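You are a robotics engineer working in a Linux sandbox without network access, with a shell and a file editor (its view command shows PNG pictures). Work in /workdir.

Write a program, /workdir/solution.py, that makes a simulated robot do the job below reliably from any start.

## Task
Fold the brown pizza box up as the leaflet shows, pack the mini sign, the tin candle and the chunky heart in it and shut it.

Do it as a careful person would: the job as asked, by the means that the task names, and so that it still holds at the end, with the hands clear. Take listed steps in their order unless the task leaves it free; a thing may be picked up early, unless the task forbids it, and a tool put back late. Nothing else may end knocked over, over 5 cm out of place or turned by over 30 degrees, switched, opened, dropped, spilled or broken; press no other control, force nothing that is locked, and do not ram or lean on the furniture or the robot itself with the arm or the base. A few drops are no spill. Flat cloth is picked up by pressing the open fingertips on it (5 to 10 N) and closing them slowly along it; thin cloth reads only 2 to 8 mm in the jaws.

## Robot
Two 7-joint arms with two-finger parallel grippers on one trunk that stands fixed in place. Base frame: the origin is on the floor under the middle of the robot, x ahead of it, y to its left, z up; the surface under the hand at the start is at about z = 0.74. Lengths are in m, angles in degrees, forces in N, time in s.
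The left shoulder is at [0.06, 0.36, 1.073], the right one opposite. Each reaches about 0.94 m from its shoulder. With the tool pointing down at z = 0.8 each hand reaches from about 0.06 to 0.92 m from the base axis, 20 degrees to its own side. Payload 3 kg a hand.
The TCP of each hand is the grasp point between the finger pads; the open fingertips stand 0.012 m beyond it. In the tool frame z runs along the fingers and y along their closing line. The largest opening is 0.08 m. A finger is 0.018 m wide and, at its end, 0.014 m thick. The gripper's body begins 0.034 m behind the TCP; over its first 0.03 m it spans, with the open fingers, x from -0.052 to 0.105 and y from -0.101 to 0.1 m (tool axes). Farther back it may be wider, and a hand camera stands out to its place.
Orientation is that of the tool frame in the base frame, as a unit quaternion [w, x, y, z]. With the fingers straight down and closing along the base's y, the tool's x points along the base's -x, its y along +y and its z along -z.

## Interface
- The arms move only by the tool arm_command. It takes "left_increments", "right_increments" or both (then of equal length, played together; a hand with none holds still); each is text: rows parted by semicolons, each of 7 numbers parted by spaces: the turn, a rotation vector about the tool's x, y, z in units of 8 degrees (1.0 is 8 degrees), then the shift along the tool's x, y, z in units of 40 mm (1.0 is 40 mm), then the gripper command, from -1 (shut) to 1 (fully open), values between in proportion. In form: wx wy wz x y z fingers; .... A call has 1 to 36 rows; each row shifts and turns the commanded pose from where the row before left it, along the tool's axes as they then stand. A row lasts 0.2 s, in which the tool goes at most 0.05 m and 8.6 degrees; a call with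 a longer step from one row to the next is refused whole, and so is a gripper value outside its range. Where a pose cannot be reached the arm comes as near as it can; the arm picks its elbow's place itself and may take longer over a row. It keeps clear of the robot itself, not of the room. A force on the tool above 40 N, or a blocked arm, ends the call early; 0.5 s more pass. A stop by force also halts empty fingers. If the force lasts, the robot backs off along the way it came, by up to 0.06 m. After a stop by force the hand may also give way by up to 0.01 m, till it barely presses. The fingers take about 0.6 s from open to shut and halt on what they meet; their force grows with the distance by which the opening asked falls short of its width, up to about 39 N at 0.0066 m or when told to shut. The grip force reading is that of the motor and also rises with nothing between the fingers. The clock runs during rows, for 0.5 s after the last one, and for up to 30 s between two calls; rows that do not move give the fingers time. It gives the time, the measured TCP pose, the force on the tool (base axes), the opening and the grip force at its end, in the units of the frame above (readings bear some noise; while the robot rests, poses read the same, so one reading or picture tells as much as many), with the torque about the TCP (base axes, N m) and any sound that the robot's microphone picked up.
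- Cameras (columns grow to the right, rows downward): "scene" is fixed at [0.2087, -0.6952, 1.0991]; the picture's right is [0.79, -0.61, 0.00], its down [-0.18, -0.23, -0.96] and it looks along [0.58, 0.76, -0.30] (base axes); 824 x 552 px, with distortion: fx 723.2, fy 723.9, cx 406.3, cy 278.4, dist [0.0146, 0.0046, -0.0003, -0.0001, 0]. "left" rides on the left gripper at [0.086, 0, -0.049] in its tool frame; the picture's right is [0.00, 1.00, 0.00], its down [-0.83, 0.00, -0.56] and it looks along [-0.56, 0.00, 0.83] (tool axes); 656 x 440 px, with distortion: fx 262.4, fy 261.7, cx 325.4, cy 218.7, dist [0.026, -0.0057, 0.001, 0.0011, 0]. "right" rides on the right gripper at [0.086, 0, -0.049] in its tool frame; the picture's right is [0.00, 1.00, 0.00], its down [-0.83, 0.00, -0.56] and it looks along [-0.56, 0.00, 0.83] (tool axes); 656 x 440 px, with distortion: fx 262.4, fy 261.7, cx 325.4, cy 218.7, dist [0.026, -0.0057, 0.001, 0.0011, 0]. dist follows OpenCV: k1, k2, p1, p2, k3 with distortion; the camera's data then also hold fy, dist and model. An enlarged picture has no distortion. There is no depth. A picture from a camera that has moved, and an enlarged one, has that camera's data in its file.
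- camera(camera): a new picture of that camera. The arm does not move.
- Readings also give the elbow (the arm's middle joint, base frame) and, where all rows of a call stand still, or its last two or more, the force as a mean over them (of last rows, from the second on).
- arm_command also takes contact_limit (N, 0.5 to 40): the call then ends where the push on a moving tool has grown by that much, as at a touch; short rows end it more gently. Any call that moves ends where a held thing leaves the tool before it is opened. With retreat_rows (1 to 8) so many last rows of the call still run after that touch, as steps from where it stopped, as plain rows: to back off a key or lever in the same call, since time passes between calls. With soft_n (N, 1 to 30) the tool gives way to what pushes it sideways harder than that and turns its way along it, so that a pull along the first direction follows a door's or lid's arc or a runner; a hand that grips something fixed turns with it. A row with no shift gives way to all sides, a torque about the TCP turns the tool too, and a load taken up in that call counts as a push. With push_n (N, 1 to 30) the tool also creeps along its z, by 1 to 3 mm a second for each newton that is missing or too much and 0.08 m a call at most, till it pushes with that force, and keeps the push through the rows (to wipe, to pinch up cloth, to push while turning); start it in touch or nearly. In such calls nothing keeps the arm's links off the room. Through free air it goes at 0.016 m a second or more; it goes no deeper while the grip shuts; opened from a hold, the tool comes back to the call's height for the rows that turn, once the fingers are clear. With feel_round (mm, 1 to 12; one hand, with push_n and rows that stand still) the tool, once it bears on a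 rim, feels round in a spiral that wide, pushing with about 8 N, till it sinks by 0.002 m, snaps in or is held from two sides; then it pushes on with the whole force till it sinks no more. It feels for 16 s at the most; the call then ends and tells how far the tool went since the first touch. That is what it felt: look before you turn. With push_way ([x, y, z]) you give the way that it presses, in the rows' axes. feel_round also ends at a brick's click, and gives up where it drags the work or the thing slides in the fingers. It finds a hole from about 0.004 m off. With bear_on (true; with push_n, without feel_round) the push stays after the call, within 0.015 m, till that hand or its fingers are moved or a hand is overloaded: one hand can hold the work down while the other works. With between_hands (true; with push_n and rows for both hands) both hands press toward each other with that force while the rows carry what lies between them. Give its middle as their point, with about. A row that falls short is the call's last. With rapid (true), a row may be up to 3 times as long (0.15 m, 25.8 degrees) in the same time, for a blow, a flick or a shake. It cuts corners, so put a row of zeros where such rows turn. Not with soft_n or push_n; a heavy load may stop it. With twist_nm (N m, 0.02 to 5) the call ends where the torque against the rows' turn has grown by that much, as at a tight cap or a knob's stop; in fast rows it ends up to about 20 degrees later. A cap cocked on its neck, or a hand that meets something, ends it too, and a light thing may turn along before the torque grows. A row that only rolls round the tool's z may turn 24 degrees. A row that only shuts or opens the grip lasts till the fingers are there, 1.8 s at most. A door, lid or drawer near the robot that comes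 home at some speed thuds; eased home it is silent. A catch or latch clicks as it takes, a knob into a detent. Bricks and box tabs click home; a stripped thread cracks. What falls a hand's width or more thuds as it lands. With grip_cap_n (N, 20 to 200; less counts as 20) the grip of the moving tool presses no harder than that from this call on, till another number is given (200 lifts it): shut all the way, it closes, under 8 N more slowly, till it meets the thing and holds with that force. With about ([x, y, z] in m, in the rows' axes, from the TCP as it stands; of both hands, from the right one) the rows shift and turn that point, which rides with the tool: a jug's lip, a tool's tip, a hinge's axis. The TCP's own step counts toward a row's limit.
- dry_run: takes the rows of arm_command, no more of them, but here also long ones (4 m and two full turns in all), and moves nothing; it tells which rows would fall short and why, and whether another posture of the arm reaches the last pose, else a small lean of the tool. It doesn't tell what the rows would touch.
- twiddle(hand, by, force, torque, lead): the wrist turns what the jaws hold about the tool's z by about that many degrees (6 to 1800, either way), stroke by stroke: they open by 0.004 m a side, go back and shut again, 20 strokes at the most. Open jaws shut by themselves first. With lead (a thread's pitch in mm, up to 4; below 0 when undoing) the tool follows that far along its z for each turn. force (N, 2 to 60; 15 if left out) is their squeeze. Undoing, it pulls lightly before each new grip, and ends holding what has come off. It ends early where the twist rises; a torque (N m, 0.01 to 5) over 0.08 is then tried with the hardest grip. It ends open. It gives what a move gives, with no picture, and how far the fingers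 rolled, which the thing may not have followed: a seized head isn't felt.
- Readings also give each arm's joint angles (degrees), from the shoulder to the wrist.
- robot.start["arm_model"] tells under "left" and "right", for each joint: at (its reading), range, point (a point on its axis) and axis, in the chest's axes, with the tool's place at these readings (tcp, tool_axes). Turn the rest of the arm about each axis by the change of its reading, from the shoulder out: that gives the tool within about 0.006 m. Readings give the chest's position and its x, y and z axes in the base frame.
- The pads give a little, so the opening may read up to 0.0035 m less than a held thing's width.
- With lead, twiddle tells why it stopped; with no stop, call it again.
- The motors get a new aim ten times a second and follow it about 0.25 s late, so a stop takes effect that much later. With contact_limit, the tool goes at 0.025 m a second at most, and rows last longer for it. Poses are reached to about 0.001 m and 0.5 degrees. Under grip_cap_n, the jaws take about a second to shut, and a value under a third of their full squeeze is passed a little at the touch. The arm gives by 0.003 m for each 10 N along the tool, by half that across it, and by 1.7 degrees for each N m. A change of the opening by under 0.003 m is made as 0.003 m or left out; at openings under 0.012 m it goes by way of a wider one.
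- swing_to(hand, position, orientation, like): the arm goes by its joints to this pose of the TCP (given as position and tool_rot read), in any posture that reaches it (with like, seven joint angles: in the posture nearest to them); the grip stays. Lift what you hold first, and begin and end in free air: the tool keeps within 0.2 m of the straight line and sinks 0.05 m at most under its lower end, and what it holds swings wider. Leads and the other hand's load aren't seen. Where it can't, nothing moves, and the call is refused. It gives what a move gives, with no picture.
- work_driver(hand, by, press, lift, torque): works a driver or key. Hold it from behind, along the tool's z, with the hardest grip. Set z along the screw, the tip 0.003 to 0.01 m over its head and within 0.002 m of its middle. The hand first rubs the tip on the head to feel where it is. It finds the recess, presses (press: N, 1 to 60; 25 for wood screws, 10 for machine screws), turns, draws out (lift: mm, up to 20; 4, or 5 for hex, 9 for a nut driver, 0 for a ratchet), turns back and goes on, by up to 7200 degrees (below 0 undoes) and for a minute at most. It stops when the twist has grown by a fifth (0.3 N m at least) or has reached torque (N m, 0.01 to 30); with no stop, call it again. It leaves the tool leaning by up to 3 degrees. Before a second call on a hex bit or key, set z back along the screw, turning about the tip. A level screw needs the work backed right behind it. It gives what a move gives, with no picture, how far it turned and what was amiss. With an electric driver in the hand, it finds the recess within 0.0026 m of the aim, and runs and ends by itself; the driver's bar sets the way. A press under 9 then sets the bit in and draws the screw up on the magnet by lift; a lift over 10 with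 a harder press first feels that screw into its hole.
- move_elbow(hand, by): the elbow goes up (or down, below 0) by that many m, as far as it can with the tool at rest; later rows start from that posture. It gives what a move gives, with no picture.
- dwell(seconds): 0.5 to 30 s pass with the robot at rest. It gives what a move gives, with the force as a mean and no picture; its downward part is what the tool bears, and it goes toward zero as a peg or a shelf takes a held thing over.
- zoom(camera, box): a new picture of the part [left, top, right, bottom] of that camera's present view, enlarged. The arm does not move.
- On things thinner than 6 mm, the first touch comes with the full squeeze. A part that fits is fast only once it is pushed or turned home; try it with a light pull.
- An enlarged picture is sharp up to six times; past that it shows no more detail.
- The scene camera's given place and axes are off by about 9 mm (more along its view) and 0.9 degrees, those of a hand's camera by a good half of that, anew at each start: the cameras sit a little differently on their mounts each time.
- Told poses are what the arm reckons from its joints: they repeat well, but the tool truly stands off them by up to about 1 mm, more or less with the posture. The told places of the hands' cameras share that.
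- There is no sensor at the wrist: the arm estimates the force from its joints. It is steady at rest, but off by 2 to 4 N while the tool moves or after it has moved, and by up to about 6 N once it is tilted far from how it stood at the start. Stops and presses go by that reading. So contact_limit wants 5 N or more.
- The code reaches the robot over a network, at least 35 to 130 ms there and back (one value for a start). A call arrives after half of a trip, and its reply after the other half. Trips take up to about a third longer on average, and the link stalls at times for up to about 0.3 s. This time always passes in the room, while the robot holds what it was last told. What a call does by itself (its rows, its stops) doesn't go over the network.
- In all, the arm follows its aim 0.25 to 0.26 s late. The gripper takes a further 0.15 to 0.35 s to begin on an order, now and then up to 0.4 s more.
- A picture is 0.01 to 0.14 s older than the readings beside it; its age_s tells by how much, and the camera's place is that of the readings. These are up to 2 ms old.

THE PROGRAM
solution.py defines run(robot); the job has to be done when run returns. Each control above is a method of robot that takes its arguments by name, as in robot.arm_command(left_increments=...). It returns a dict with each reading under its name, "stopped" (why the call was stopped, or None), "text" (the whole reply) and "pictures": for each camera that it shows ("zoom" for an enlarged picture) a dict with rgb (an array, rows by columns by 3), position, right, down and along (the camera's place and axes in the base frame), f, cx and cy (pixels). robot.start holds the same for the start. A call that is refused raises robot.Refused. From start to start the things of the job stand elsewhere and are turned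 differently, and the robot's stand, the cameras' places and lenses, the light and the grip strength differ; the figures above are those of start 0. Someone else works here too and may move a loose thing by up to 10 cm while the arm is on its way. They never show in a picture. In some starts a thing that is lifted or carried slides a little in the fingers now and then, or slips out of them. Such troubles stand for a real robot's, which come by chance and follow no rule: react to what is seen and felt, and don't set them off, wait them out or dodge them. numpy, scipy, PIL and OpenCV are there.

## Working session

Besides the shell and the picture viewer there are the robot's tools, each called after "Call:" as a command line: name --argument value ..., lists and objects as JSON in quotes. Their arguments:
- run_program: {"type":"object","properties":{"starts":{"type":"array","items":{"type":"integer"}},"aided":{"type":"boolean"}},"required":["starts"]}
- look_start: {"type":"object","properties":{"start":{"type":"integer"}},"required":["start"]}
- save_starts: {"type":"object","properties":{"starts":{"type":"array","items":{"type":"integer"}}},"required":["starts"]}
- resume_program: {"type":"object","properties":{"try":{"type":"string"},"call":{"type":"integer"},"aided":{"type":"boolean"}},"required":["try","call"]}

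Start 0 reads:
time: 0.0
left_position: [0.5164, 0.2043, 0.9948]
left_tool_rot: [0.0, 0.0, 1.0, 0.0]
left_wrist_force: [0.0, 0.0, 0.0]
left_torque: [0.0, 0.0, 0.0]
left_width: 0.08
left_finger_force: 0.1
left_joint angles: [13.8, -5.4, 5.0, 137.0, 0.7, 48.4, 18.4]
left_elbow: [0.1091, 0.3411, 1.395]
right_position: [0.6102, -0.2665, 1.0504]
right_tool_rot: [0.0, 0.0, 1.0, 0.0]
right_wrist_force: [0.0, 0.0, 0.0]
right_torque: [0.0, 0.0, 0.0]
right_width: 0.08
right_finger_force: 0.1
right_joint angles: [4.6, 2.9, 5.1, 118.1, -0.3, 59.0, 9.8]
right_elbow: [0.157, -0.3451, 1.3839]
chest position: [-0.0002, -0.0, 1.0731]
chest axes: [[1.0, 0.0, 0.0], [0.0, 1.0, 0.0], [0.0, 0.0, 1.0]]
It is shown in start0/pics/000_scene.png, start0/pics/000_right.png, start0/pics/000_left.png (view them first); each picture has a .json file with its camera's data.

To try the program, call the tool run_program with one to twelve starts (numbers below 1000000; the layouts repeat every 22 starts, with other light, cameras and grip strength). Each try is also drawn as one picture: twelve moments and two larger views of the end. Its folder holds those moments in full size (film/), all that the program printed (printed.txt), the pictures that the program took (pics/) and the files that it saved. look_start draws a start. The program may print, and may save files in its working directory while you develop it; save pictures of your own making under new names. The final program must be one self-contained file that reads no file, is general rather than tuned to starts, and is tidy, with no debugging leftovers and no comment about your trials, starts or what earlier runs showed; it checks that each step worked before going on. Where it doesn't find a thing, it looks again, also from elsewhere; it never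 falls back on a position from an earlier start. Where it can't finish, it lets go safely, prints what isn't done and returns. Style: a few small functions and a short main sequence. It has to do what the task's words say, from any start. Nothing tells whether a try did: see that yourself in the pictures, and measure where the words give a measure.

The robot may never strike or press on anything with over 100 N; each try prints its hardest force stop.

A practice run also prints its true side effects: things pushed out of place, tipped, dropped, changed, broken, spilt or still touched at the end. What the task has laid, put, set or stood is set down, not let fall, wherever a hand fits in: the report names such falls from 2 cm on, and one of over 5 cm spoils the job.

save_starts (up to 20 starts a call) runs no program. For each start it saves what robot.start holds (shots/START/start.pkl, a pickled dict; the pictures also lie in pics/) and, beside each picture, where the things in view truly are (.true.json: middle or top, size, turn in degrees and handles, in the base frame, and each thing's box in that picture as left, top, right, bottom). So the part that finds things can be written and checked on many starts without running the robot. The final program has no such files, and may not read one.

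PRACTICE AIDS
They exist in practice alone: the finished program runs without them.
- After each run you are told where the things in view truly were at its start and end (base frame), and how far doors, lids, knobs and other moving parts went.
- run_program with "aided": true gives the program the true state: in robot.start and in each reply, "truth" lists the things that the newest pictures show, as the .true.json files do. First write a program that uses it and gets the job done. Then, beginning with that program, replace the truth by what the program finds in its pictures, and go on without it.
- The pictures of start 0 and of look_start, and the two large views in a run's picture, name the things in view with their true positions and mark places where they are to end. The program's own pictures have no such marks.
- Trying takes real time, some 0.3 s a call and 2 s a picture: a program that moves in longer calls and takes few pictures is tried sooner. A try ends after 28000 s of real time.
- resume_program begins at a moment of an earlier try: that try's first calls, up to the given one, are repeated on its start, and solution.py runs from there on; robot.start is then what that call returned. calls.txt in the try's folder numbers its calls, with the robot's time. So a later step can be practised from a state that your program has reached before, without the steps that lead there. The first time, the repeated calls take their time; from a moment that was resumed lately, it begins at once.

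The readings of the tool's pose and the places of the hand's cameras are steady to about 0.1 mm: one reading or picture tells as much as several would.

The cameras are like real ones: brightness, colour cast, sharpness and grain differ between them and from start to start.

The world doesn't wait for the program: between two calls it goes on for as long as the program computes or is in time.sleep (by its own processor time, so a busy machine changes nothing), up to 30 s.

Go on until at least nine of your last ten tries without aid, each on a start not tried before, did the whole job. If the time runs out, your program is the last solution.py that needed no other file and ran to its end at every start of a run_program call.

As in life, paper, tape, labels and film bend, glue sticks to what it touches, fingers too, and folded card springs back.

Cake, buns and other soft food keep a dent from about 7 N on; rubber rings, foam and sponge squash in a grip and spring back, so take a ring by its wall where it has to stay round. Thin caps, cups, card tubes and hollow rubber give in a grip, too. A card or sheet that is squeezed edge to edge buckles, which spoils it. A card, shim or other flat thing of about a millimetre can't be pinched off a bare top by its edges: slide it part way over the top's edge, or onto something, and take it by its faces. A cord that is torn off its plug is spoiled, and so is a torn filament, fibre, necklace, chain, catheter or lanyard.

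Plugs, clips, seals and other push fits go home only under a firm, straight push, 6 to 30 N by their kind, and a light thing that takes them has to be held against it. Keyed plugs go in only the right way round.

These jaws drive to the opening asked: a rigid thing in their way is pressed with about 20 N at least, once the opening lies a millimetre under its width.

```bash
cd /workdir; ls -laR . | head -60; nproc; free -g; python3 -V
```

```text
.:
total 16
drwxr-xr-x  4 agent agent 4096 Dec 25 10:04 .
drwxr-xr-x 22 root  root  4096 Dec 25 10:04 ..
drwxr-xr-x  2 agent agent 4096 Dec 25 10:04 pics
drwxr-xr-x  3 agent agent 4096 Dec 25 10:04 start0

./pics:
total 8
drwxr-xr-x 2 agent agent 4096 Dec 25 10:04 .
drwxr-xr-x 4 agent agent 4096 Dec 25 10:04 ..

./start0:
total 12
drwxr-xr-x 3 agent agent 4096 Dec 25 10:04 .
drwxr-xr-x 4 agent agent 4096 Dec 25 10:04 ..
drwxr-xr-x 2 agent agent 4096 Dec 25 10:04 pics

./start0/pics:
total 1412
drwxr-xr-x 2 agent agent   4096 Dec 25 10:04 .
drwxr-xr-x 3 agent agent   4096 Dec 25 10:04 ..
-rw-r--r-- 1 agent agent    273 Jan  1  1970 000_left.json
-rw-r--r-- 1 agent agent 428741 Jan  1  1970 000_left.png
-rw-r--r-- 1 agent agent    273 Jan  1  1970 000_right.json
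-rw-r--r-- 1 agent agent 377199 Jan  1  1970 000_right.png
-rw-r--r-- 1 agent agent    276 Jan  1  1970 000_scene.json
-rw-r--r-- 1 agent agent 613521 Jan  1  1970 000_scene.png
2
               total        used        free      shared  buff/cache   available
Mem:               3           0           3           0           0           3
Swap:              0           0           0
Python 3.13.15
```

View /workdir/start0/pics/000_scene.png

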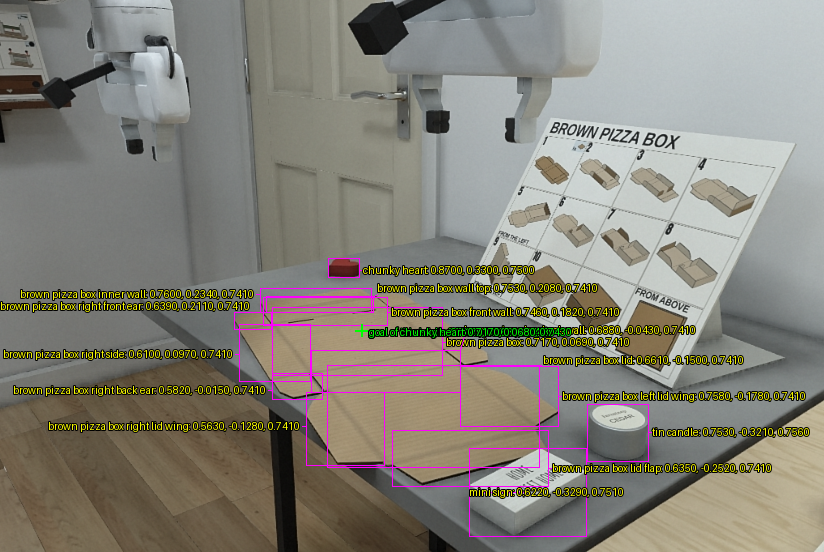

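View /workdir/start0/pics/000_right.png

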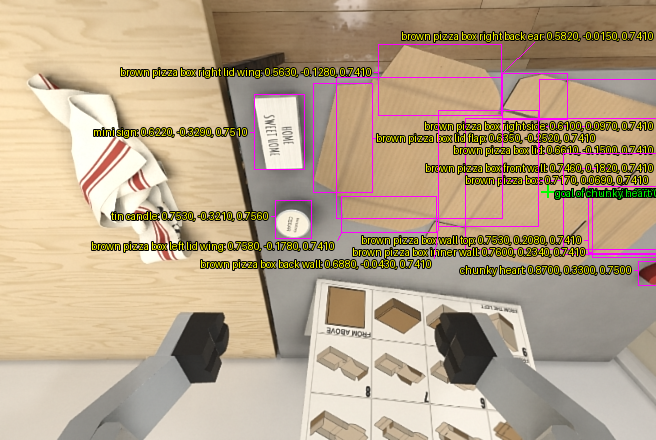

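View /workdir/start0/pics/000_left.png

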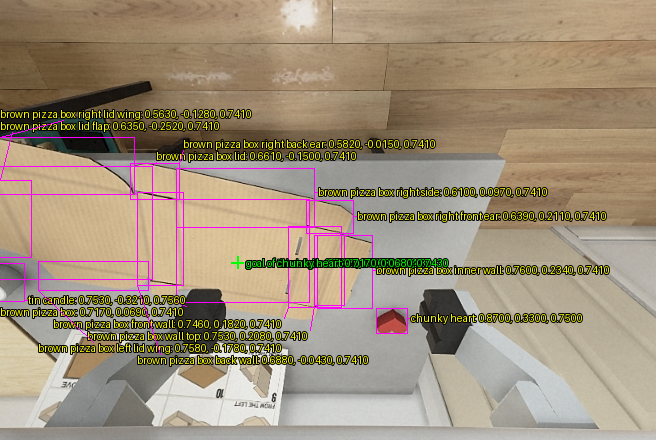

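Call:
save_starts --starts '[0,1,2,3,4,5,6,7,8,9,10,11,12,13,14,15,16,17,18,19]'

```text
shots/0: start.pkl, pics/000_scene.true.json, pics/000_right.true.json, pics/000_left.true.json
shots/1: start.pkl, pics/000_scene.true.json, pics/000_right.true.json, pics/000_left.true.json
shots/2: start.pkl, pics/000_scene.true.json, pics/000_right.true.json, pics/000_left.true.json
shots/3: start.pkl, pics/000_scene.true.json, pics/000_right.true.json, pics/000_left.true.json
shots/4: start.pkl, pics/000_scene.true.json, pics/000_right.true.json, pics/000_left.true.json
shots/5: start.pkl, pics/000_scene.true.json, pics/000_right.true.json, pics/000_left.true.json
shots/6: start.pkl, pics/000_scene.true.json, pics/000_right.true.json, pics/000_left.true.json
shots/7: start.pkl, pics/000_scene.true.json, pics/000_right.true.json, pics/000_left.true.json
shots/8: start.pkl, pics/000_scene.true.json, pics/000_right.true.json, pics/000_left.true.json
shots/9: start.pkl, pics/000_scene.true.json, pics/000_right.true.json, pics/000_left.true.json
shots/10: start.pkl, pics/000_scene.true.json, pics/000_right.true.json, pics/000_left.true.json
shots/11: start.pkl, pics/000_scene.true.json, pics/000_right.true.json, pics/000_left.true.json
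shots/12: start.pkl, pics/000_scene.true.json, pics/000_right.true.json, pics/000_left.true.json
shots/13: start.pkl, pics/000_scene.true.json, pics/000_right.true.json, pics/000_left.true.json
shots/14: start.pkl, pics/000_scene.true.json, pics/000_right.true.json, pics/000_left.true.json
shots/15: start.pkl, pics/000_scene.true.json, pics/000_right.true.json, pics/000_left.true.json
shots/16: start.pkl, pics/000_scene.true.json, pics/000_right.true.json, pics/000_left.true.json
shots/17: start.pkl, pics/000_scene.true.json, pics/000_right.true.json, pics/000_left.true.json
shots/18: start.pkl, pics/000_scene.true.json, pics/000_right.true.json, pics/000_left.true.json
shots/19: start.pkl, pics/000_scene.true.json, pics/000_right.true.json, pics/000_left.true.json
```

```bash
cd /workdir; cat start0/pics/*.json; ls -R shots | head -40; pip list 2>/dev/null
```

```text
{"position": [0.4301, 0.2047, 1.0443], "right": [-0.0015, 1.0, -0.0028], "down": [0.8271, 0.0027, 0.5619], "along": [0.5619, -0.0014, -0.8272], "f": 262.4, "cx": 325.4, "cy": 218.7, "fy": 261.7, "dist": [0.026, -0.0057, 0.001, 0.0011, 0], "model": "radial", "age_s": 0.027}{"position": [0.5243, -0.2678, 1.098], "right": [-0.0008, 1.0, -0.0027], "down": [0.8272, 0.0022, 0.5619], "along": [0.5619, -0.0018, -0.8272], "f": 262.4, "cx": 325.4, "cy": 218.7, "fy": 261.7, "dist": [0.026, -0.0057, 0.001, 0.0011, 0], "model": "radial", "age_s": 0.033}{"position": [0.2087, -0.6952, 1.0991], "right": [0.794, -0.608, 0.0], "down": [-0.1794, -0.2343, -0.9555], "along": [0.5809, 0.7586, -0.2951], "f": 723.2, "cx": 406.3, "cy": 278.4, "fy": 723.9, "dist": [0.0146, 0.0046, -0.0003, -0.0001, 0], "model": "radial", "age_s": 0.089}shots:
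0
1
10
11
12
13
14
15
16
17
18
19
2
3
4
5
6
7
8
9

shots/0:
pics
start.pkl

shots/0/pics:
000_left.json
000_left.png
000_left.true.json
000_right.json
000_right.png
000_right.true.json
000_scene.json
000_scene.png
000_scene.true.json

shots/1:
pics
start.pkl
```

Call:
save_starts --starts '[20,21,22,23]'

```text
shots/20: start.pkl, pics/000_scene.true.json, pics/000_right.true.json, pics/000_left.true.json
shots/21: start.pkl, pics/000_scene.true.json, pics/000_right.true.json, pics/000_left.true.json
shots/22: start.pkl, pics/000_scene.true.json, pics/000_right.true.json, pics/000_left.true.json
shots/23: start.pkl, pics/000_scene.true.json, pics/000_right.true.json, pics/000_left.true.json
```

```bash
cd /workdir; python3 -m json.tool shots/0/pics/000_scene.true.json | tr -d ' \n' | sed 's/},{/},\n{/g'; echo; python3 - <<'E'
import pickle
d=pickle.load(open('shots/0/start.pkl','rb'))
for k,v in d.items():
    if k=='pictures':
        for c,p in v.items(): print(c,{a:(b if a!='rgb' else b.shape) for a,b in p.items()})
    else: print(k,repr(v))
E
python3 -c "
import numpy,scipy,cv2,PIL;print(numpy.__version__,scipy.__version__,cv2.__version__,PIL.__version__)
import importlib
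for m in ['matplotlib','mujoco','skimage','sklearn','torch','numba']:
    try: importlib.import_module(m);print(m,'ok')
    except Exception as e: print(m,'no')
"
```

```text
{"time_s":0.0,"things":[{"name":"brownpizzabox","centre":[0.717,0.069,0.741],"size":[0.173,0.183,0.003],"yaw":166.0,"tilt":0,"foot_top_z":[0.74,0.743],"box":[272,307,442,375]},
{"name":"minisign","centre":[0.622,-0.329,0.751],"size":[0.09,0.05,0.022],"yaw":2.0,"tilt":0,"foot_top_z":[0.74,0.762],"box":[469,448,586,536]},
{"name":"brownpizzaboxinside","top":[0.717,0.068,0.743],"size":[0.146,0.146],"yaw":166.0},
{"name":"tincandle","centre":[0.753,-0.321,0.756],"size":[0.053,0.053,0.032],"yaw":-12.0,"tilt":0,"foot_top_z":[0.74,0.772],"box":[587,404,648,461]},
{"name":"chunkyheart","centre":[0.87,0.33,0.75],"size":[0.056,0.051,0.02],"yaw":-91.0,"tilt":0,"foot_top_z":[0.74,0.76],"box":[328,258,359,277]},
{"name":"brownpizzaboxrightfrontear","centre":[0.639,0.211,0.741],"handles":[[0.649,0.232,0.741]],"moves":"turns","axis":[0.97,-0.25,0.0],"pivot":[0.631,0.182,0.741],"now":-0.0,"shut_open":[90.0,0.0],"box":[234,312,271,329]},
{"name":"brownpizzaboxrightside","centre":[0.61,0.097,0.741],"moves":"turns","axis":[0.25,0.97,0.0],"pivot":[0.633,0.091,0.741],"now":0.0,"shut_open":[90.0,0.0],"box":[239,324,310,381]},
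{"name":"brownpizzaboxlidflap","centre":[0.635,-0.252,0.741],"handles":[[0.632,-0.264,0.741]],"moves":"turns","axis":[-0.97,0.25,0.0],"pivot":[0.64,-0.233,0.741],"now":0.0,"shut_open":[90.0,0.0],"box":[392,430,548,486]},
{"name":"brownpizzaboxlid","centre":[0.661,-0.15,0.741],"moves":"turns","axis":[-0.97,0.25,0.0],"pivot":[0.683,-0.066,0.741],"now":0.0,"shut_open":[90.0,0.0],"box":[327,365,539,467]},
{"name":"brownpizzaboxrightbackear","centre":[0.582,-0.015,0.741],"handles":[[0.581,-0.036,0.741]],"moves":"turns","axis":[-0.97,0.25,0.0],"pivot":[0.588,0.012,0.741],"now":0.0,"shut_open":[90.0,0.0],"box":[272,373,322,399]},
{"name":"brownpizzaboxrightlidwing","centre":[0.563,-0.128,0.741],"handles":[[0.547,-0.135,0.741]],"moves":"turns","axis":[0.25,0.97,0.0],"pivot":[0.582,-0.13,0.741],"now":0.0,"shut_open":[90.0,0.0],"box":[306,392,384,465]},
{"name":"brownpizzaboxfrontwall","centre":[0.746,0.182,0.741],"moves":"turns","axis":[0.97,-0.25,0.0],"pivot":[0.74,0.158,0.741],"now":-0.0,"shut_open":[90.0,0.0],"box":[263,297,387,325]},
{"name":"brownpizzaboxwalltop","centre":[0.753,0.208,0.741],"moves":"turns","axis":[0.97,-0.25,0.0],"pivot":[0.752,0.205,0.741],"now":-0.0,"shut_open":[90.0,0.0],"box":[266,296,373,312]},
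{"name":"brownpizzaboxinnerwall","centre":[0.76,0.234,0.741],"handles":[[0.763,0.249,0.741]],"moves":"turns","axis":[0.97,-0.25,0.0],"pivot":[0.754,0.211,0.741],"now":0.0,"shut_open":[90.0,0.0],"box":[260,288,371,312]},
{"name":"brownpizzaboxleftlidwing","centre":[0.758,-0.178,0.741],"handles":[[0.768,-0.192,0.741]],"moves":"turns","axis":[-0.25,-0.97,0.0],"pivot":[0.74,-0.17,0.741],"now":0.0,"shut_open":[90.0,0.0],"box":[460,366,558,426]},
{"name":"brownpizzaboxbackwall","centre":[0.688,-0.043,0.741],"moves":"turns","axis":[-0.97,0.25,0.0],"pivot":[0.694,-0.019,0.741],"now":-0.0,"shut_open":[90.0,0.0],"box":[311,350,460,392]}]}
stopped None
text 'time: 0.0\nleft_position: [0.5164, 0.2043, 0.9948]\nleft_tool_rot: [0.0, 0.0, 1.0, 0.0]\nleft_wrist_force: [0.0, 0.0, 0.0]\nleft_torque: [0.0, 0.0, 0.0]\nleft_width: 0.08\nleft_finger_force: 0.1\nleft_joint angles: [13.8, -5.4, 5.0, 137.0, 0.7, 48.4, 18.4]\nleft_elbow: [0.1091, 0.3411, 1.395]\nright_position: [0.6102, -0.2665, 1.0504]\nright_tool_rot: [0.0, 0.0, 1.0, 0.0]\nright_wrist_force: [0.0, 0.0, 0.0]\nright_torque: [0.0, 0.0, 0.0]\nright_width: 0.08\nright_finger_force: 0.1\nright_joint angles: [4.6, 2.9, 5.1, 118.1, -0.3, 59.0, 9.8]\nright_elbow: [0.157, -0.3451, 1.3839]\nchest position: [-0.0002, -0.0, 1.0731]\nchest axes: [[1.0, 0.0, 0.0], [0.0, 1.0, 0.0], [0.0, 0.0, 1.0]]'
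time 0.0
left_position [0.5164, 0.2043, 0.9948]
left_tool_rot [0.0, 0.0, 1.0, 0.0]
left_wrist_force [0.0, 0.0, 0.0]
left_torque [0.0, 0.0, 0.0]
left_width 0.08
left_finger_force 0.1
left_joint angles [13.8, -5.4, 5.0, 137.0, 0.7, 48.4, 18.4]
left_elbow [0.1091, 0.3411, 1.395]
right_position [0.6102, -0.2665, 1.0504]
right_tool_rot [0.0, 0.0, 1.0, 0.0]
right_wrist_force [0.0, 0.0, 0.0]
right_torque [0.0, 0.0, 0.0]
right_width 0.08
right_finger_force 0.1
right_joint angles [4.6, 2.9, 5.1, 118.1, -0.3, 59.0, 9.8]
right_elbow [0.157, -0.3451, 1.3839]
chest position [-0.0002, -0.0, 1.0731]
chest axes [[1.0, 0.0, 0.0], [0.0, 1.0, 0.0], [0.0, 0.0, 1.0]]
scene {'position': array([ 0.2087, -0.6952,  1.0991]), 'right': array([ 0.794, -0.608,  0.   ]), 'down': array([-0.1794, -0.2343, -0.9555]), 'along': array([ 0.5809,  0.7586, -0.2951]), 'f': 723.2, 'cx': 406.3, 'cy': 278.4, 'fy': 723.9, 'dist': array([ 0.0146,  0.0046, -0.0003, -0.0001,  0.    ]), 'model': 'radial', 'age_s': 0.089, 'rgb': (552, 824, 3)}
right {'position': array([ 0.5243, -0.2678,  1.098 ]), 'right': array([-8.0e-04,  1.0e+00, -2.7e-03]), 'down': array([0.8272, 0.0022, 0.5619]), 'along': array([ 0.5619, -0.0018, -0.8272]), 'f': 262.4, 'cx': 325.4, 'cy': 218.7, 'fy': 261.7, 'dist': array([ 0.026 , -0.0057,  0.001 ,  0.0011,  0.    ]), 'model': 'radial', 'age_s': 0.033, 'rgb': (440, 656, 3)}
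left {'position': array([0.4301, 0.2047, 1.0443]), 'right': array([-0.0015,  1.    , -0.0028]), 'down': array([0.8271, 0.0027, 0.5619]), 'along': array([ 0.5619, -0.0014, -0.8272]), 'f': 262.4, 'cx': 325.4, 'cy': 218.7, 'fy': 261.7, 'dist': array([ 0.026 , -0.0057,  0.001 ,  0.0011,  0.    ]), 'model': 'radial', 'age_s': 0.027, 'rgb': (440, 656, 3)}
arm_model {'left': {'at': [13.77, -5.38, 5.03, 137.0, 0.65, 48.36, 18.38], 'range': [[-164.0, 164.0], [-99.0, 99.0], [-164.0, 164.0], [6.0, 174.0], [-164.0, 164.0], [-33.0, 179.0], [-209.0, 119.0]], 'point': [[0.06, 0.36, 0.0], [0.06, 0.36, 0.0], [0.0312, 0.3671, 0.3146], [0.109, 0.3405, 0.3223], [0.4331, 0.232, 0.1288], [0.4331, 0.232, 0.1288], [0.5166, 0.2043, 0.0218]], 'axis': [[0.0, 0.0, -1.0], [0.2381, 0.9712, 0.0], [0.0911, -0.0223, -0.9956], [0.322, 0.9467, 0.0082], [-0.7093, 0.2355, 0.6644], [0.3148, 0.9492, -0.0003], [0.0, 0.0003, 1.0]], 'slides': [False, False, False, False, False, False, False], 'tcp': [0.5166, 0.2042, -0.0782], 'tool_axes': [[-1.0, -0.0006, 0.0], [-0.0006, 1.0, -0.0003], [0.0, -0.0003, -1.0]]}, 'right': {'at': [4.56, 2.92, 5.14, 118.08, -0.3, 59.01, 9.82], 'range': [[-164.0, 164.0], [-99.0, 99.0], [-164.0, 164.0], [6.0, 174.0], [-164.0, 164.0], [-33.0, 179.0], [-209.0, 119.0]], 'point': [[0.06, -0.36, 0.0], [0.06, -0.36, 0.0], [0.0761, -0.3587, 0.3156], [0.1573, -0.3448, 0.3114], [0.5235, -0.2817, 0.1844], [0.5235, -0.2817, 0.1844], [0.6102, -0.2666, 0.0774]], 'axis': [[0.0, 0.0, 1.0], [-0.0795, 0.9968, 0.0], [0.0508, 0.004, 0.9987], [-0.1683, 0.9857, 0.0046], [0.8446, 0.1466, -0.5149], [-0.171, 0.9853, 0.0001], [-0.0001, 0.0001, -1.0]], 'slides': [False, False, False, False, False, False, False], 'tcp': [0.6102, -0.2666, -0.0226], 'tool_axes': [[-1.0, -0.0004, 0.0001], [-0.0004, 1.0, 0.0001], [-0.0001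, 0.0001, -1.0]]}}
2.3.5 1.16.1 4.12.0 12.3.0
matplotlib no
mujoco ok
skimage no
sklearn no
torch no
numba no
```

View /workdir/shots/0/pics/000_scene.png

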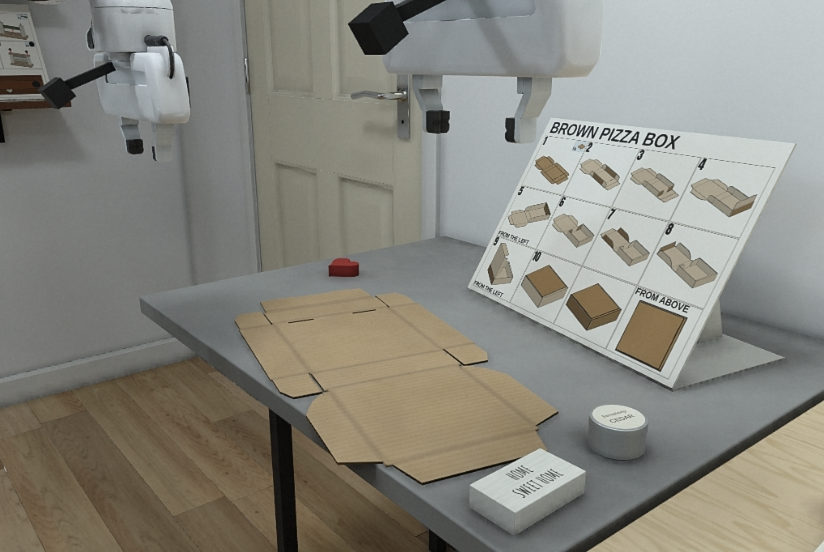

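```bash
cd /workdir; mkdir -p dev; cat > dev/mont.py <<'E'
import sys,cv2,numpy as np
def mont(files,out,cols=3,w=660,labels=None):
    ims=[]
    for i,f in enumerate(files):
        im=cv2.imread(f) if isinstance(f,str) else f
        s=w/im.shape[1]
        im=cv2.resize(im,None,fx=s,fy=s,interpolation=cv2.INTER_AREA if s<1 else cv2.INTER_CUBIC)
        l=labels[i] if labels else (f[-40:] if isinstance(f,str) else str(i))
        cv2.putText(im,l,(5,18),0,0.55,(0,0,0),3);cv2.putText(im,l,(5,18),0,0.55,(0,255,255),1)
        ims.append(im)
    h=max(i.shape[0] for i in ims)
    rows=(len(ims)+cols-1)//cols
    M=np.zeros((rows*h,cols*w,3),np.uint8)
    for i,im in enumerate(ims):
        M[i//cols*h:i//cols*h+im.shape[0],i%cols*w:i%cols*w+im.shape[1]]=im[:,:w]
    cv2.imwrite(out,M)
if __name__=='__main__':
    mont(sys.argv[4:],sys.argv[1],int(sys.argv[2]),int(sys.argv[3]))
E
python3 dev/mont.py dev/m1.jpg 4 500 $(for i in $(seq 0 11); do echo shots/$i/pics/000_scene.png; done)
python3 dev/mont.py dev/m2.jpg 4 500 $(for i in $(seq 12 23); do echo shots/$i/pics/000_scene.png; done)
python3 - <<'E'
import json,pickle
for s in range(24):
    T={}
    for c in ['scene','left','right']:
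        for t in json.load(open(f'shots/{s}/pics/000_{c}.true.json'))['things']: T[t['name']]=t
    d=pickle.load(open(f'shots/{s}/start.pkl','rb'))
    print(s,'L',d['left_position'],'R',d['right_position'],'chest',d['chest position'],'cam',d['pictures']['scene']['position'])
    for n,t in T.items():
        if 'moves' not in t: print('    ',n,t.get('centre',t.get('top')),t['size'],t['yaw'])
E
```

```text
0 L [0.5164, 0.2043, 0.9948] R [0.6102, -0.2665, 1.0504] chest [-0.0002, -0.0, 1.0731] cam [ 0.2087 -0.6952  1.0991]
     brown pizza box [0.717, 0.069, 0.741] [0.173, 0.183, 0.003] 166.0
     mini sign [0.622, -0.329, 0.751] [0.09, 0.05, 0.022] 2.0
     brown pizza box inside [0.717, 0.068, 0.743] [0.146, 0.146] 166.0
     tin candle [0.753, -0.321, 0.756] [0.053, 0.053, 0.032] -12.0
     chunky heart [0.87, 0.33, 0.75] [0.056, 0.051, 0.02] -91.0
1 L [0.682, 0.1341, 1.069] R [0.5599, -0.3643, 1.0792] chest [0.0001, -0.0, 1.073] cam [ 0.1894 -0.8923  1.0529]
     brown pizza box [0.655, 0.013, 0.741] [0.173, 0.183, 0.003] 151.0
     mini sign [0.562, -0.413, 0.751] [0.09, 0.05, 0.022] 77.0
     brown pizza box inside [0.655, 0.011, 0.743] [0.146, 0.146] 151.0
     tin candle [0.686, -0.428, 0.756] [0.053, 0.053, 0.032] 11.0
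     chunky heart [0.795, 0.261, 0.75] [0.056, 0.051, 0.02] -158.0
2 L [0.5397, 0.2779, 0.9931] R [0.4835, -0.2154, 0.9798] chest [-0.0, 0.0001, 1.0731] cam [ 0.3635 -0.7384  1.2294]
     brown pizza box [0.71, 0.163, 0.741] [0.173, 0.183, 0.003] 165.0
     mini sign [0.58, -0.242, 0.751] [0.09, 0.05, 0.022] -24.0
     brown pizza box inside [0.709, 0.162, 0.743] [0.146, 0.146] 165.0
     tin candle [0.814, -0.269, 0.756] [0.053, 0.053, 0.032] 53.0
     chunky heart [0.875, 0.364, 0.75] [0.056, 0.051, 0.02] 29.0
3 L [0.5092, 0.1915, 1.0215] R [0.5939, -0.2741, 0.9789] chest [-0.0001, 0.0002, 1.073] cam [0.2657 0.8188 1.1795]
     brown pizza box [0.686, 0.124, 0.741] [0.173, 0.183, 0.003] -177.0
     mini sign [0.883, -0.27, 0.751] [0.09, 0.05, 0.022] 90.0
     brown pizza box inside [0.686, 0.123, 0.743] [0.146, 0.146] -177.0
     tin candle [0.52, -0.265, 0.756] [0.053, 0.053, 0.032] -45.0
     chunky heart [0.555, 0.321, 0.75] [0.056, 0.051, 0.02] -93.0Traceback (most recent call last):
  File "<stdin>", line 9, in <module>
KeyError: 'size'
```

View /workdir/dev/m1.jpg

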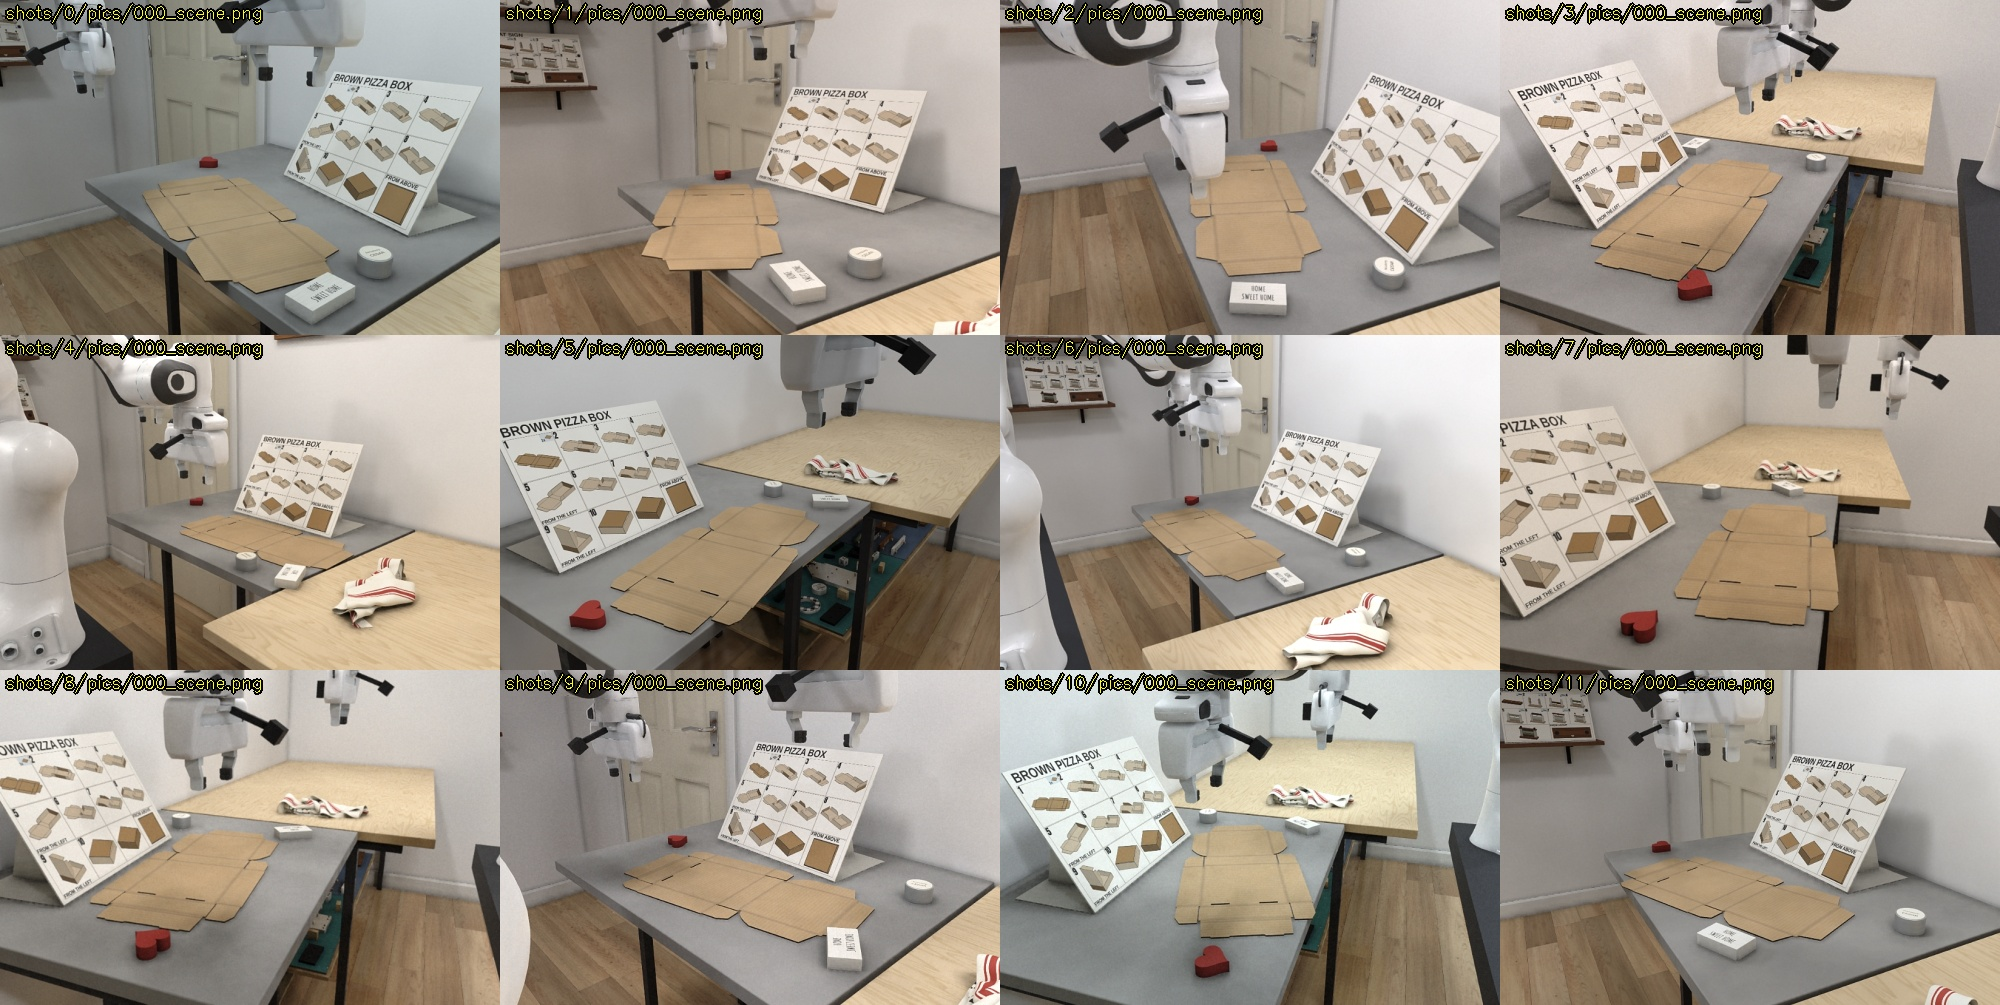

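View /workdir/dev/m2.jpg

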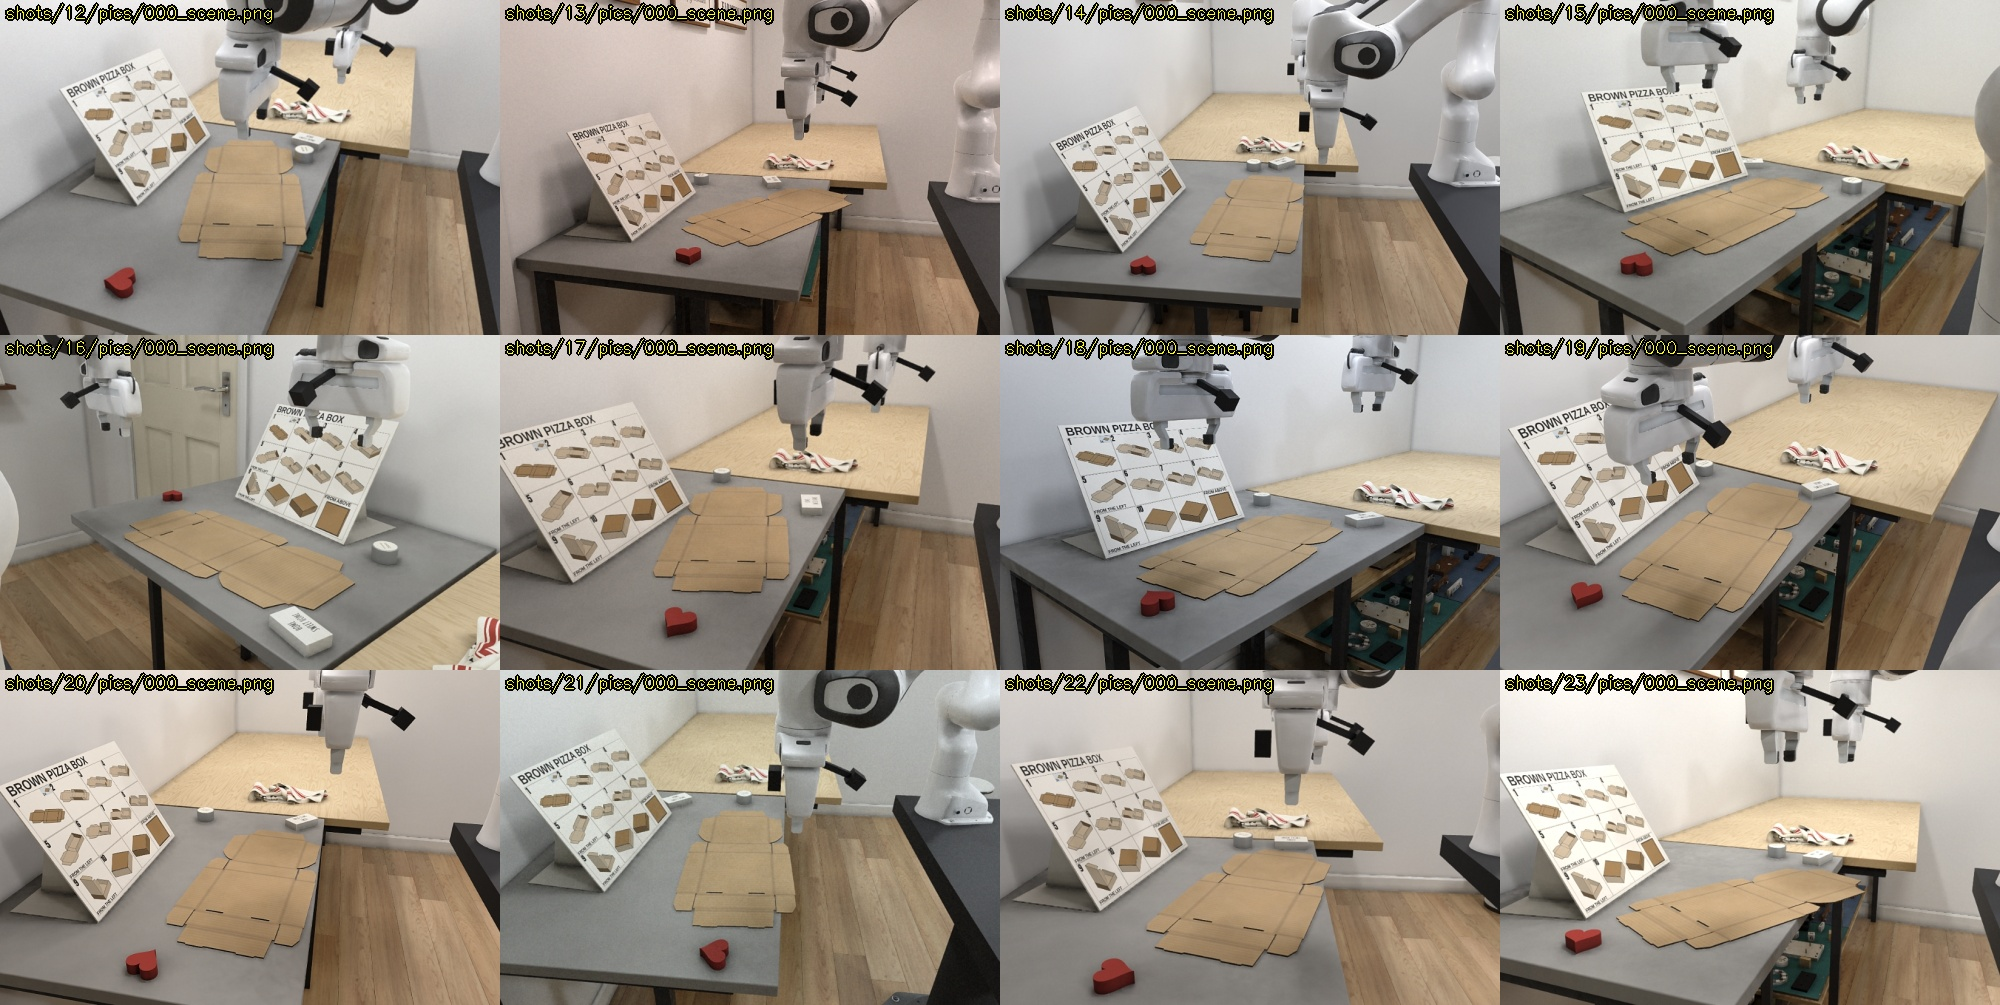

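```bash
cd /workdir; python3 - <<'E'
import json,pickle
names=set()
for s in range(24):
    T={}
    for c in ['scene','left','right']:
        for t in json.load(open(f'shots/{s}/pics/000_{c}.true.json'))['things']: T[t['name']]=t
    d=pickle.load(open(f'shots/{s}/start.pkl','rb'))
    names|=set(T)
    g=lambda n:(T[n]['centre'][:2],T[n]['yaw']) if n in T else None
    print(s,'box',*g('brown pizza box'),'sign',g('mini sign'),'can',g('tin candle'),'heart',g('chunky heart'),'L',d['left_position'][:3],'R',d['right_position'][:3], T['brown pizza box']['size'])
    for n,t in T.items():
        if 'moves' not in t and 'size' not in t and s<5: print('    ',t)
print(names)
E
cat > solution.py <<'E'
import cv2, numpy as np
def run(robot):
    r = robot.zoom(camera="scene", box=[40, 90, 400, 440])
    print(r["text"])
    for b in ([60,140,230,260],[180,130,350,250],[40,220,210,340],[170,200,340,320],[20,290,190,430],[140,270,310,400]):
        robot.zoom(camera="scene", box=b)
    print([m for m in dir(robot) if not m.startswith('_')])
E
```

```text
0 box [0.717, 0.069] 166.0 sign ([0.622, -0.329], 2.0) can ([0.753, -0.321], -12.0) heart ([0.87, 0.33], -91.0) L [0.5164, 0.2043, 0.9948] R [0.6102, -0.2665, 1.0504] [0.173, 0.183, 0.003]
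1 box [0.655, 0.013] 151.0 sign ([0.562, -0.413], 77.0) can ([0.686, -0.428], 11.0) heart ([0.795, 0.261], -158.0) L [0.682, 0.1341, 1.069] R [0.5599, -0.3643, 1.0792] [0.173, 0.183, 0.003]
2 box [0.71, 0.163] 165.0 sign ([0.58, -0.242], -24.0) can ([0.814, -0.269], 53.0) heart ([0.875, 0.364], 29.0) L [0.5397, 0.2779, 0.9931] R [0.4835, -0.2154, 0.9798] [0.173, 0.183, 0.003]
3 box [0.686, 0.124] -177.0 sign ([0.883, -0.27], 90.0) can ([0.52, -0.265], -45.0) heart ([0.555, 0.321], -93.0) L [0.5092, 0.1915, 1.0215] R [0.5939, -0.2741, 0.9789] [0.173, 0.183, 0.003]
     {'name': 'tea towel', 'centre': [0.608, -0.557, 0.757], 'corners': [[0.477, -0.536, 0.741], [0.461, -0.609, 0.741], [0.734, -0.555, 0.742], [0.728, -0.506, 0.754]], 'top_z': 0.796, 'own_corners': [[0.734, -0.555, 0.742], [0.639, -0.547, 0.741], [0.485, -0.625, 0.741], [0.557, -0.515, 0.755]], 'lies_open': 0.19, 'box': [-7, -6, 157, 251]}
4 box [0.723, -0.142] -175.0 sign ([0.576, -0.48], -153.0) can ([0.553, -0.352], 82.0) heart ([0.829, 0.226], -1.0) L [0.5945, 0.1429, 1.0788] R [0.4479, -0.2944, 0.9787] [0.173, 0.183, 0.003]
5 box [0.674, -0.013] -171.0 sign ([0.636, -0.451], -148.0) can ([0.804, -0.434], -43.0) heart ([0.719, 0.238], 158.0) L [0.4072, 0.0501, 1.0784] R [0.5368, -0.3455, 1.0771] [0.173, 0.183, 0.003]
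6 box [0.574, 0.095] -177.0 sign ([0.618, -0.327], -92.0) can ([0.844, -0.317], -105.0) heart ([0.659, 0.348], 83.0) L [0.6054, 0.2265, 1.0143] R [0.4951, -0.2114, 1.0647] [0.173, 0.183, 0.003]
7 box [0.677, 0.002] -175.0 sign ([0.704, -0.484], -45.0) can ([0.903, -0.381], -3.0) heart ([0.797, 0.251], -23.0) L [0.5661, 0.1782, 1.0628] R [0.4497, -0.3127, 0.9972] [0.173, 0.183, 0.003]
8 box [0.713, 0.007] -174.0 sign ([0.608, -0.37], 36.0) can ([0.925, -0.337], -84.0) heart ([0.644, 0.253], 78.0) L [0.5926, 0.1408, 0.9751] R [0.4944, -0.3027, 1.0442] [0.173, 0.183, 0.003]
9 box [0.656, 0.148] -168.0 sign ([0.626, -0.232], 38.0) can ([0.899, -0.216], -74.0) heart ([0.753, 0.411], 79.0) L [0.5531, 0.3041, 0.9752] R [0.6249, -0.1778, 1.0763] [0.173, 0.183, 0.003]
10 box [0.617, 0.045] -158.0 sign ([0.566, -0.315], 147.0) can ([0.848, -0.297], -69.0) heart ([0.566, 0.319], -93.0) L [0.6193, 0.2053, 0.9991] R [0.4928, -0.186, 1.0141] [0.173, 0.183, 0.003]
11 box [0.666, 0.022] -157.0 sign ([0.59, -0.268], -66.0) can ([0.913, -0.368], -59.0) heart ([0.661, 0.318], 42.0) L [0.6697, 0.2025, 0.9984] R [0.5563, -0.3209, 1.0759] [0.173, 0.183, 0.003]
12 box [0.659, -0.011] -162.0 sign ([0.594, -0.384], 166.0) can ([0.584, -0.283], 114.0) heart ([0.773, 0.315], 115.0) L [0.5942, 0.1133, 1.0027] R [0.5001, -0.3111, 0.9852] [0.173, 0.183, 0.003]
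13 box [0.676, 0.015] 149.0 sign ([0.7, -0.331], -66.0) can ([0.948, -0.297], -77.0) heart ([0.757, 0.307], -155.0) L [0.5233, 0.2326, 1.0248] R [0.5324, -0.2518, 1.0505] [0.173, 0.183, 0.003]
14 box [0.695, 0.056] 176.0 sign ([0.638, -0.411], 47.0) can ([0.736, -0.363], -15.0) heart ([0.904, 0.314], 3.0) L [0.5207, 0.2077, 0.997] R [0.5709, -0.3527, 1.0377] [0.173, 0.183, 0.003]
15 box [0.679, 0.094] 175.0 sign ([0.866, -0.297], 38.0) can ([0.505, -0.264], 85.0) heart ([0.629, 0.358], 23.0) L [0.6433, 0.2002, 1.046] R [0.6409, -0.2637, 0.9793] [0.173, 0.183, 0.003]
16 box [0.625, 0.067] -176.0 sign ([0.512, -0.321], 81.0) can ([0.848, -0.257], 54.0) heart ([0.729, 0.365], 143.0) L [0.5123, 0.252, 0.9823] R [0.6361, -0.2733, 1.0295] [0.173, 0.183, 0.003]
17 box [0.687, -0.059] -162.0 sign ([0.563, -0.312], -73.0) can ([0.874, -0.439], 0.0) heart ([0.64, 0.24], 174.0) L [0.4793, 0.0752, 1.0294] R [0.419, -0.3103, 1.0172] [0.173, 0.183, 0.003]
18 box [0.663, 0.115] -172.0 sign ([0.574, -0.286], -113.0) can ([0.907, -0.268], -127.0) heart ([0.6, 0.362], 81.0) L [0.6404, 0.245, 0.9951] R [0.5641, -0.2465, 1.0393] [0.173, 0.183, 0.003]
19 box [0.608, 0.016] -173.0 sign ([0.538, -0.375], -118.0) can ([0.875, -0.31], -101.0) heart ([0.712, 0.261], -158.0) L [0.5696, 0.165, 0.9986] R [0.5002, -0.2133, 1.0443] [0.173, 0.183, 0.003]
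20 box [0.697, 0.058] 176.0 sign ([0.622, -0.367], 48.0) can ([0.921, -0.348], 166.0) heart ([0.816, 0.318], -15.0) L [0.5372, 0.1242, 1.0638] R [0.5748, -0.2391, 1.0528] [0.173, 0.183, 0.003]
21 box [0.665, 0.054] -176.0 sign ([0.921, -0.336], -136.0) can ([0.696, -0.377], -150.0) heart ([0.674, 0.33], 87.0) L [0.5385, 0.202, 0.9784] R [0.472, -0.2831, 0.9863] [0.173, 0.183, 0.003]
22 box [0.717, 0.069] 166.0 sign ([0.622, -0.329], 2.0) can ([0.753, -0.321], -12.0) heart ([0.87, 0.33], -91.0) L [0.6387, 0.2162, 0.9938] R [0.5699, -0.2651, 0.9911] [0.173, 0.183, 0.003]
23 box [0.655, 0.013] 151.0 sign ([0.562, -0.413], 77.0) can ([0.686, -0.427], 11.0) heart ([0.795, 0.261], -158.0) L [0.5087, 0.125, 1.0426] R [0.4664, -0.2309, 1.0318] [0.173, 0.183, 0.003]
{'mini sign', 'brown pizza box front wall', 'brown pizza box inner wall', 'brown pizza box lid flap', 'brown pizza box right lid wing', 'brown pizza box left front ear', 'brown pizza box', 'brown pizza box right side', 'brown pizza box right front ear', 'brown pizza box back wall', 'brown pizza box left back ear', 'brown pizza box right back ear', 'brown pizza box wall top', 'brown pizza box inside', 'chunky heart', 'brown pizza box left lid wing', 'brown pizza box lid', 'tea towel', 'brown pizza box left side', 'tin candle'}
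```

View /workdir/shots/18/pics/000_scene.png

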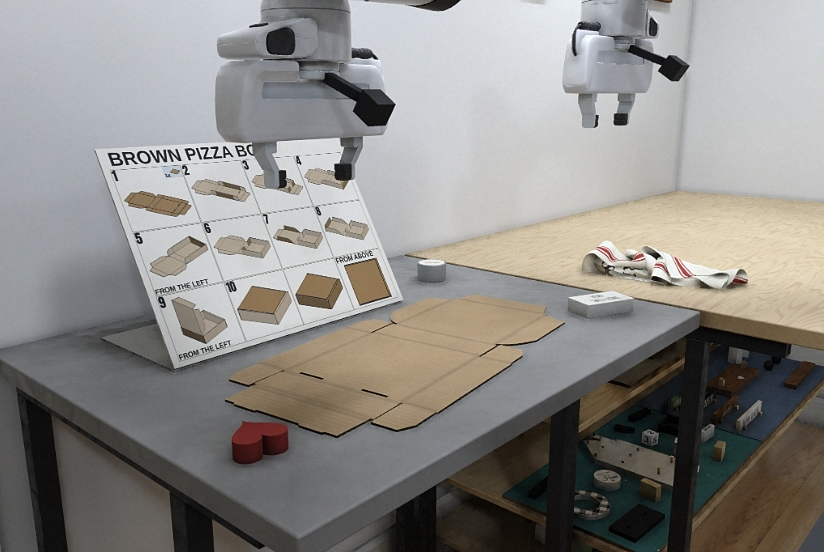

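```bash
cd /workdir; cat > dev/lib0.py <<'E'
import cv2, json, pickle, numpy as np
from scipy.spatial.transform import Rotation as Rot, Slerp
np.set_printoptions(precision=4, suppress=True, linewidth=160)
DOWN = np.diag([-1.0, 1.0, -1.0])
def Rz(a): return Rot.from_euler('z', a, degrees=True).as_matrix()
def Ry(a): return Rot.from_euler('y', a, degrees=True).as_matrix()
def Rx(a): return Rot.from_euler('x', a, degrees=True).as_matrix()
def q2m(q): return Rot.from_quat([q[1], q[2], q[3], q[0]]).as_matrix()
class Bot:
    def __init__(s, robot):
        s.r = robot; s.last = robot.start; s.g = {h: robot.start[h+'_width']/0.04-1 for h in ('left','right')}
    def pose(s, h): return np.array(s.last[h+'_position']), q2m(s.last[h+'_tool_rot'])
    def rows(s, h, way, step=0.04, turn=8.0):
        p, R = s.pose(h); out = []; g = s.g[h]
        for w in way:
            p1, R1, g1 = w
            p1 = p if p1 is None else np.array(p1, float); R1 = R if R1 is None else R1; g1 = g if g1 is None else g1
            rv = Rot.from_matrix(R.T @ R1).as_rotvec()
            n = max(1, int(np.ceil(max(np.linalg.norm(p1-p)/step, np.degrees(np.linalg.norm(rv))/turn))))
            d = (p1-p)/n
            for i in range(n):
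                out.append(list(np.degrees(rv/n)/8) + list(R.T @ d/0.04) + [g1])
                R = R @ Rot.from_rotvec(rv/n).as_matrix()
            p, g = p1, g1
        s.g[h] = g
        return out
    def go(s, step=0.04, turn=8.0, left=None, right=None, **kw):
        rows = {h: s.rows(h, w, step, turn) for h, w in (('left', left), ('right', right)) if w}
        n = max(len(r) for r in rows.values())
        for h, r in rows.items(): r += [[0]*6+[s.g[h]]]*(n-len(r))
        for i in range(0, n, 36):
            a = {h+'_increments': ';'.join(' '.join('%.5f' % v for v in x) for x in r[i:i+36]) for h, r in rows.items()}
            s.last = s.r.arm_command(**a, **kw)
            if s.last['stopped']: print('stopped', s.last['stopped']); break
        return s.last
E
cat dev/lib0.py > solution.py; cat >> solution.py <<'E'
def run(robot):
    b = Bot(robot)
    for t in robot.start['truth']: print(t)
    r = b.go(left=[([0.70,0.10,1.0], Ry(-25)@DOWN, None)], right=[([0.55,-0.3,1.05],None,None)])
    print(r['text']); print(r.keys()); print(r['pictures'].keys())
    r = robot.camera(camera='left')
    print(r['text']); print(r.keys())
    for box in ([180,100,480,320],[180,100,330,210],[330,100,480,210],[180,200,330,310],[330,200,480,310]):
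        r = robot.zoom(camera='left', box=box)
    print(r['text']); print({k:(v if k!='rgb' else v.shape) for k,v in r['pictures']['zoom'].items()})
    r = b.go(left=[([0.66,0.05,1.0], Ry(34)@DOWN, None)])
    r = robot.camera(camera='left')
    for t in r['truth']: print(t)
    print([m for m in dir(robot) if not m.startswith('_')])
E
```

```text
(no output)
```

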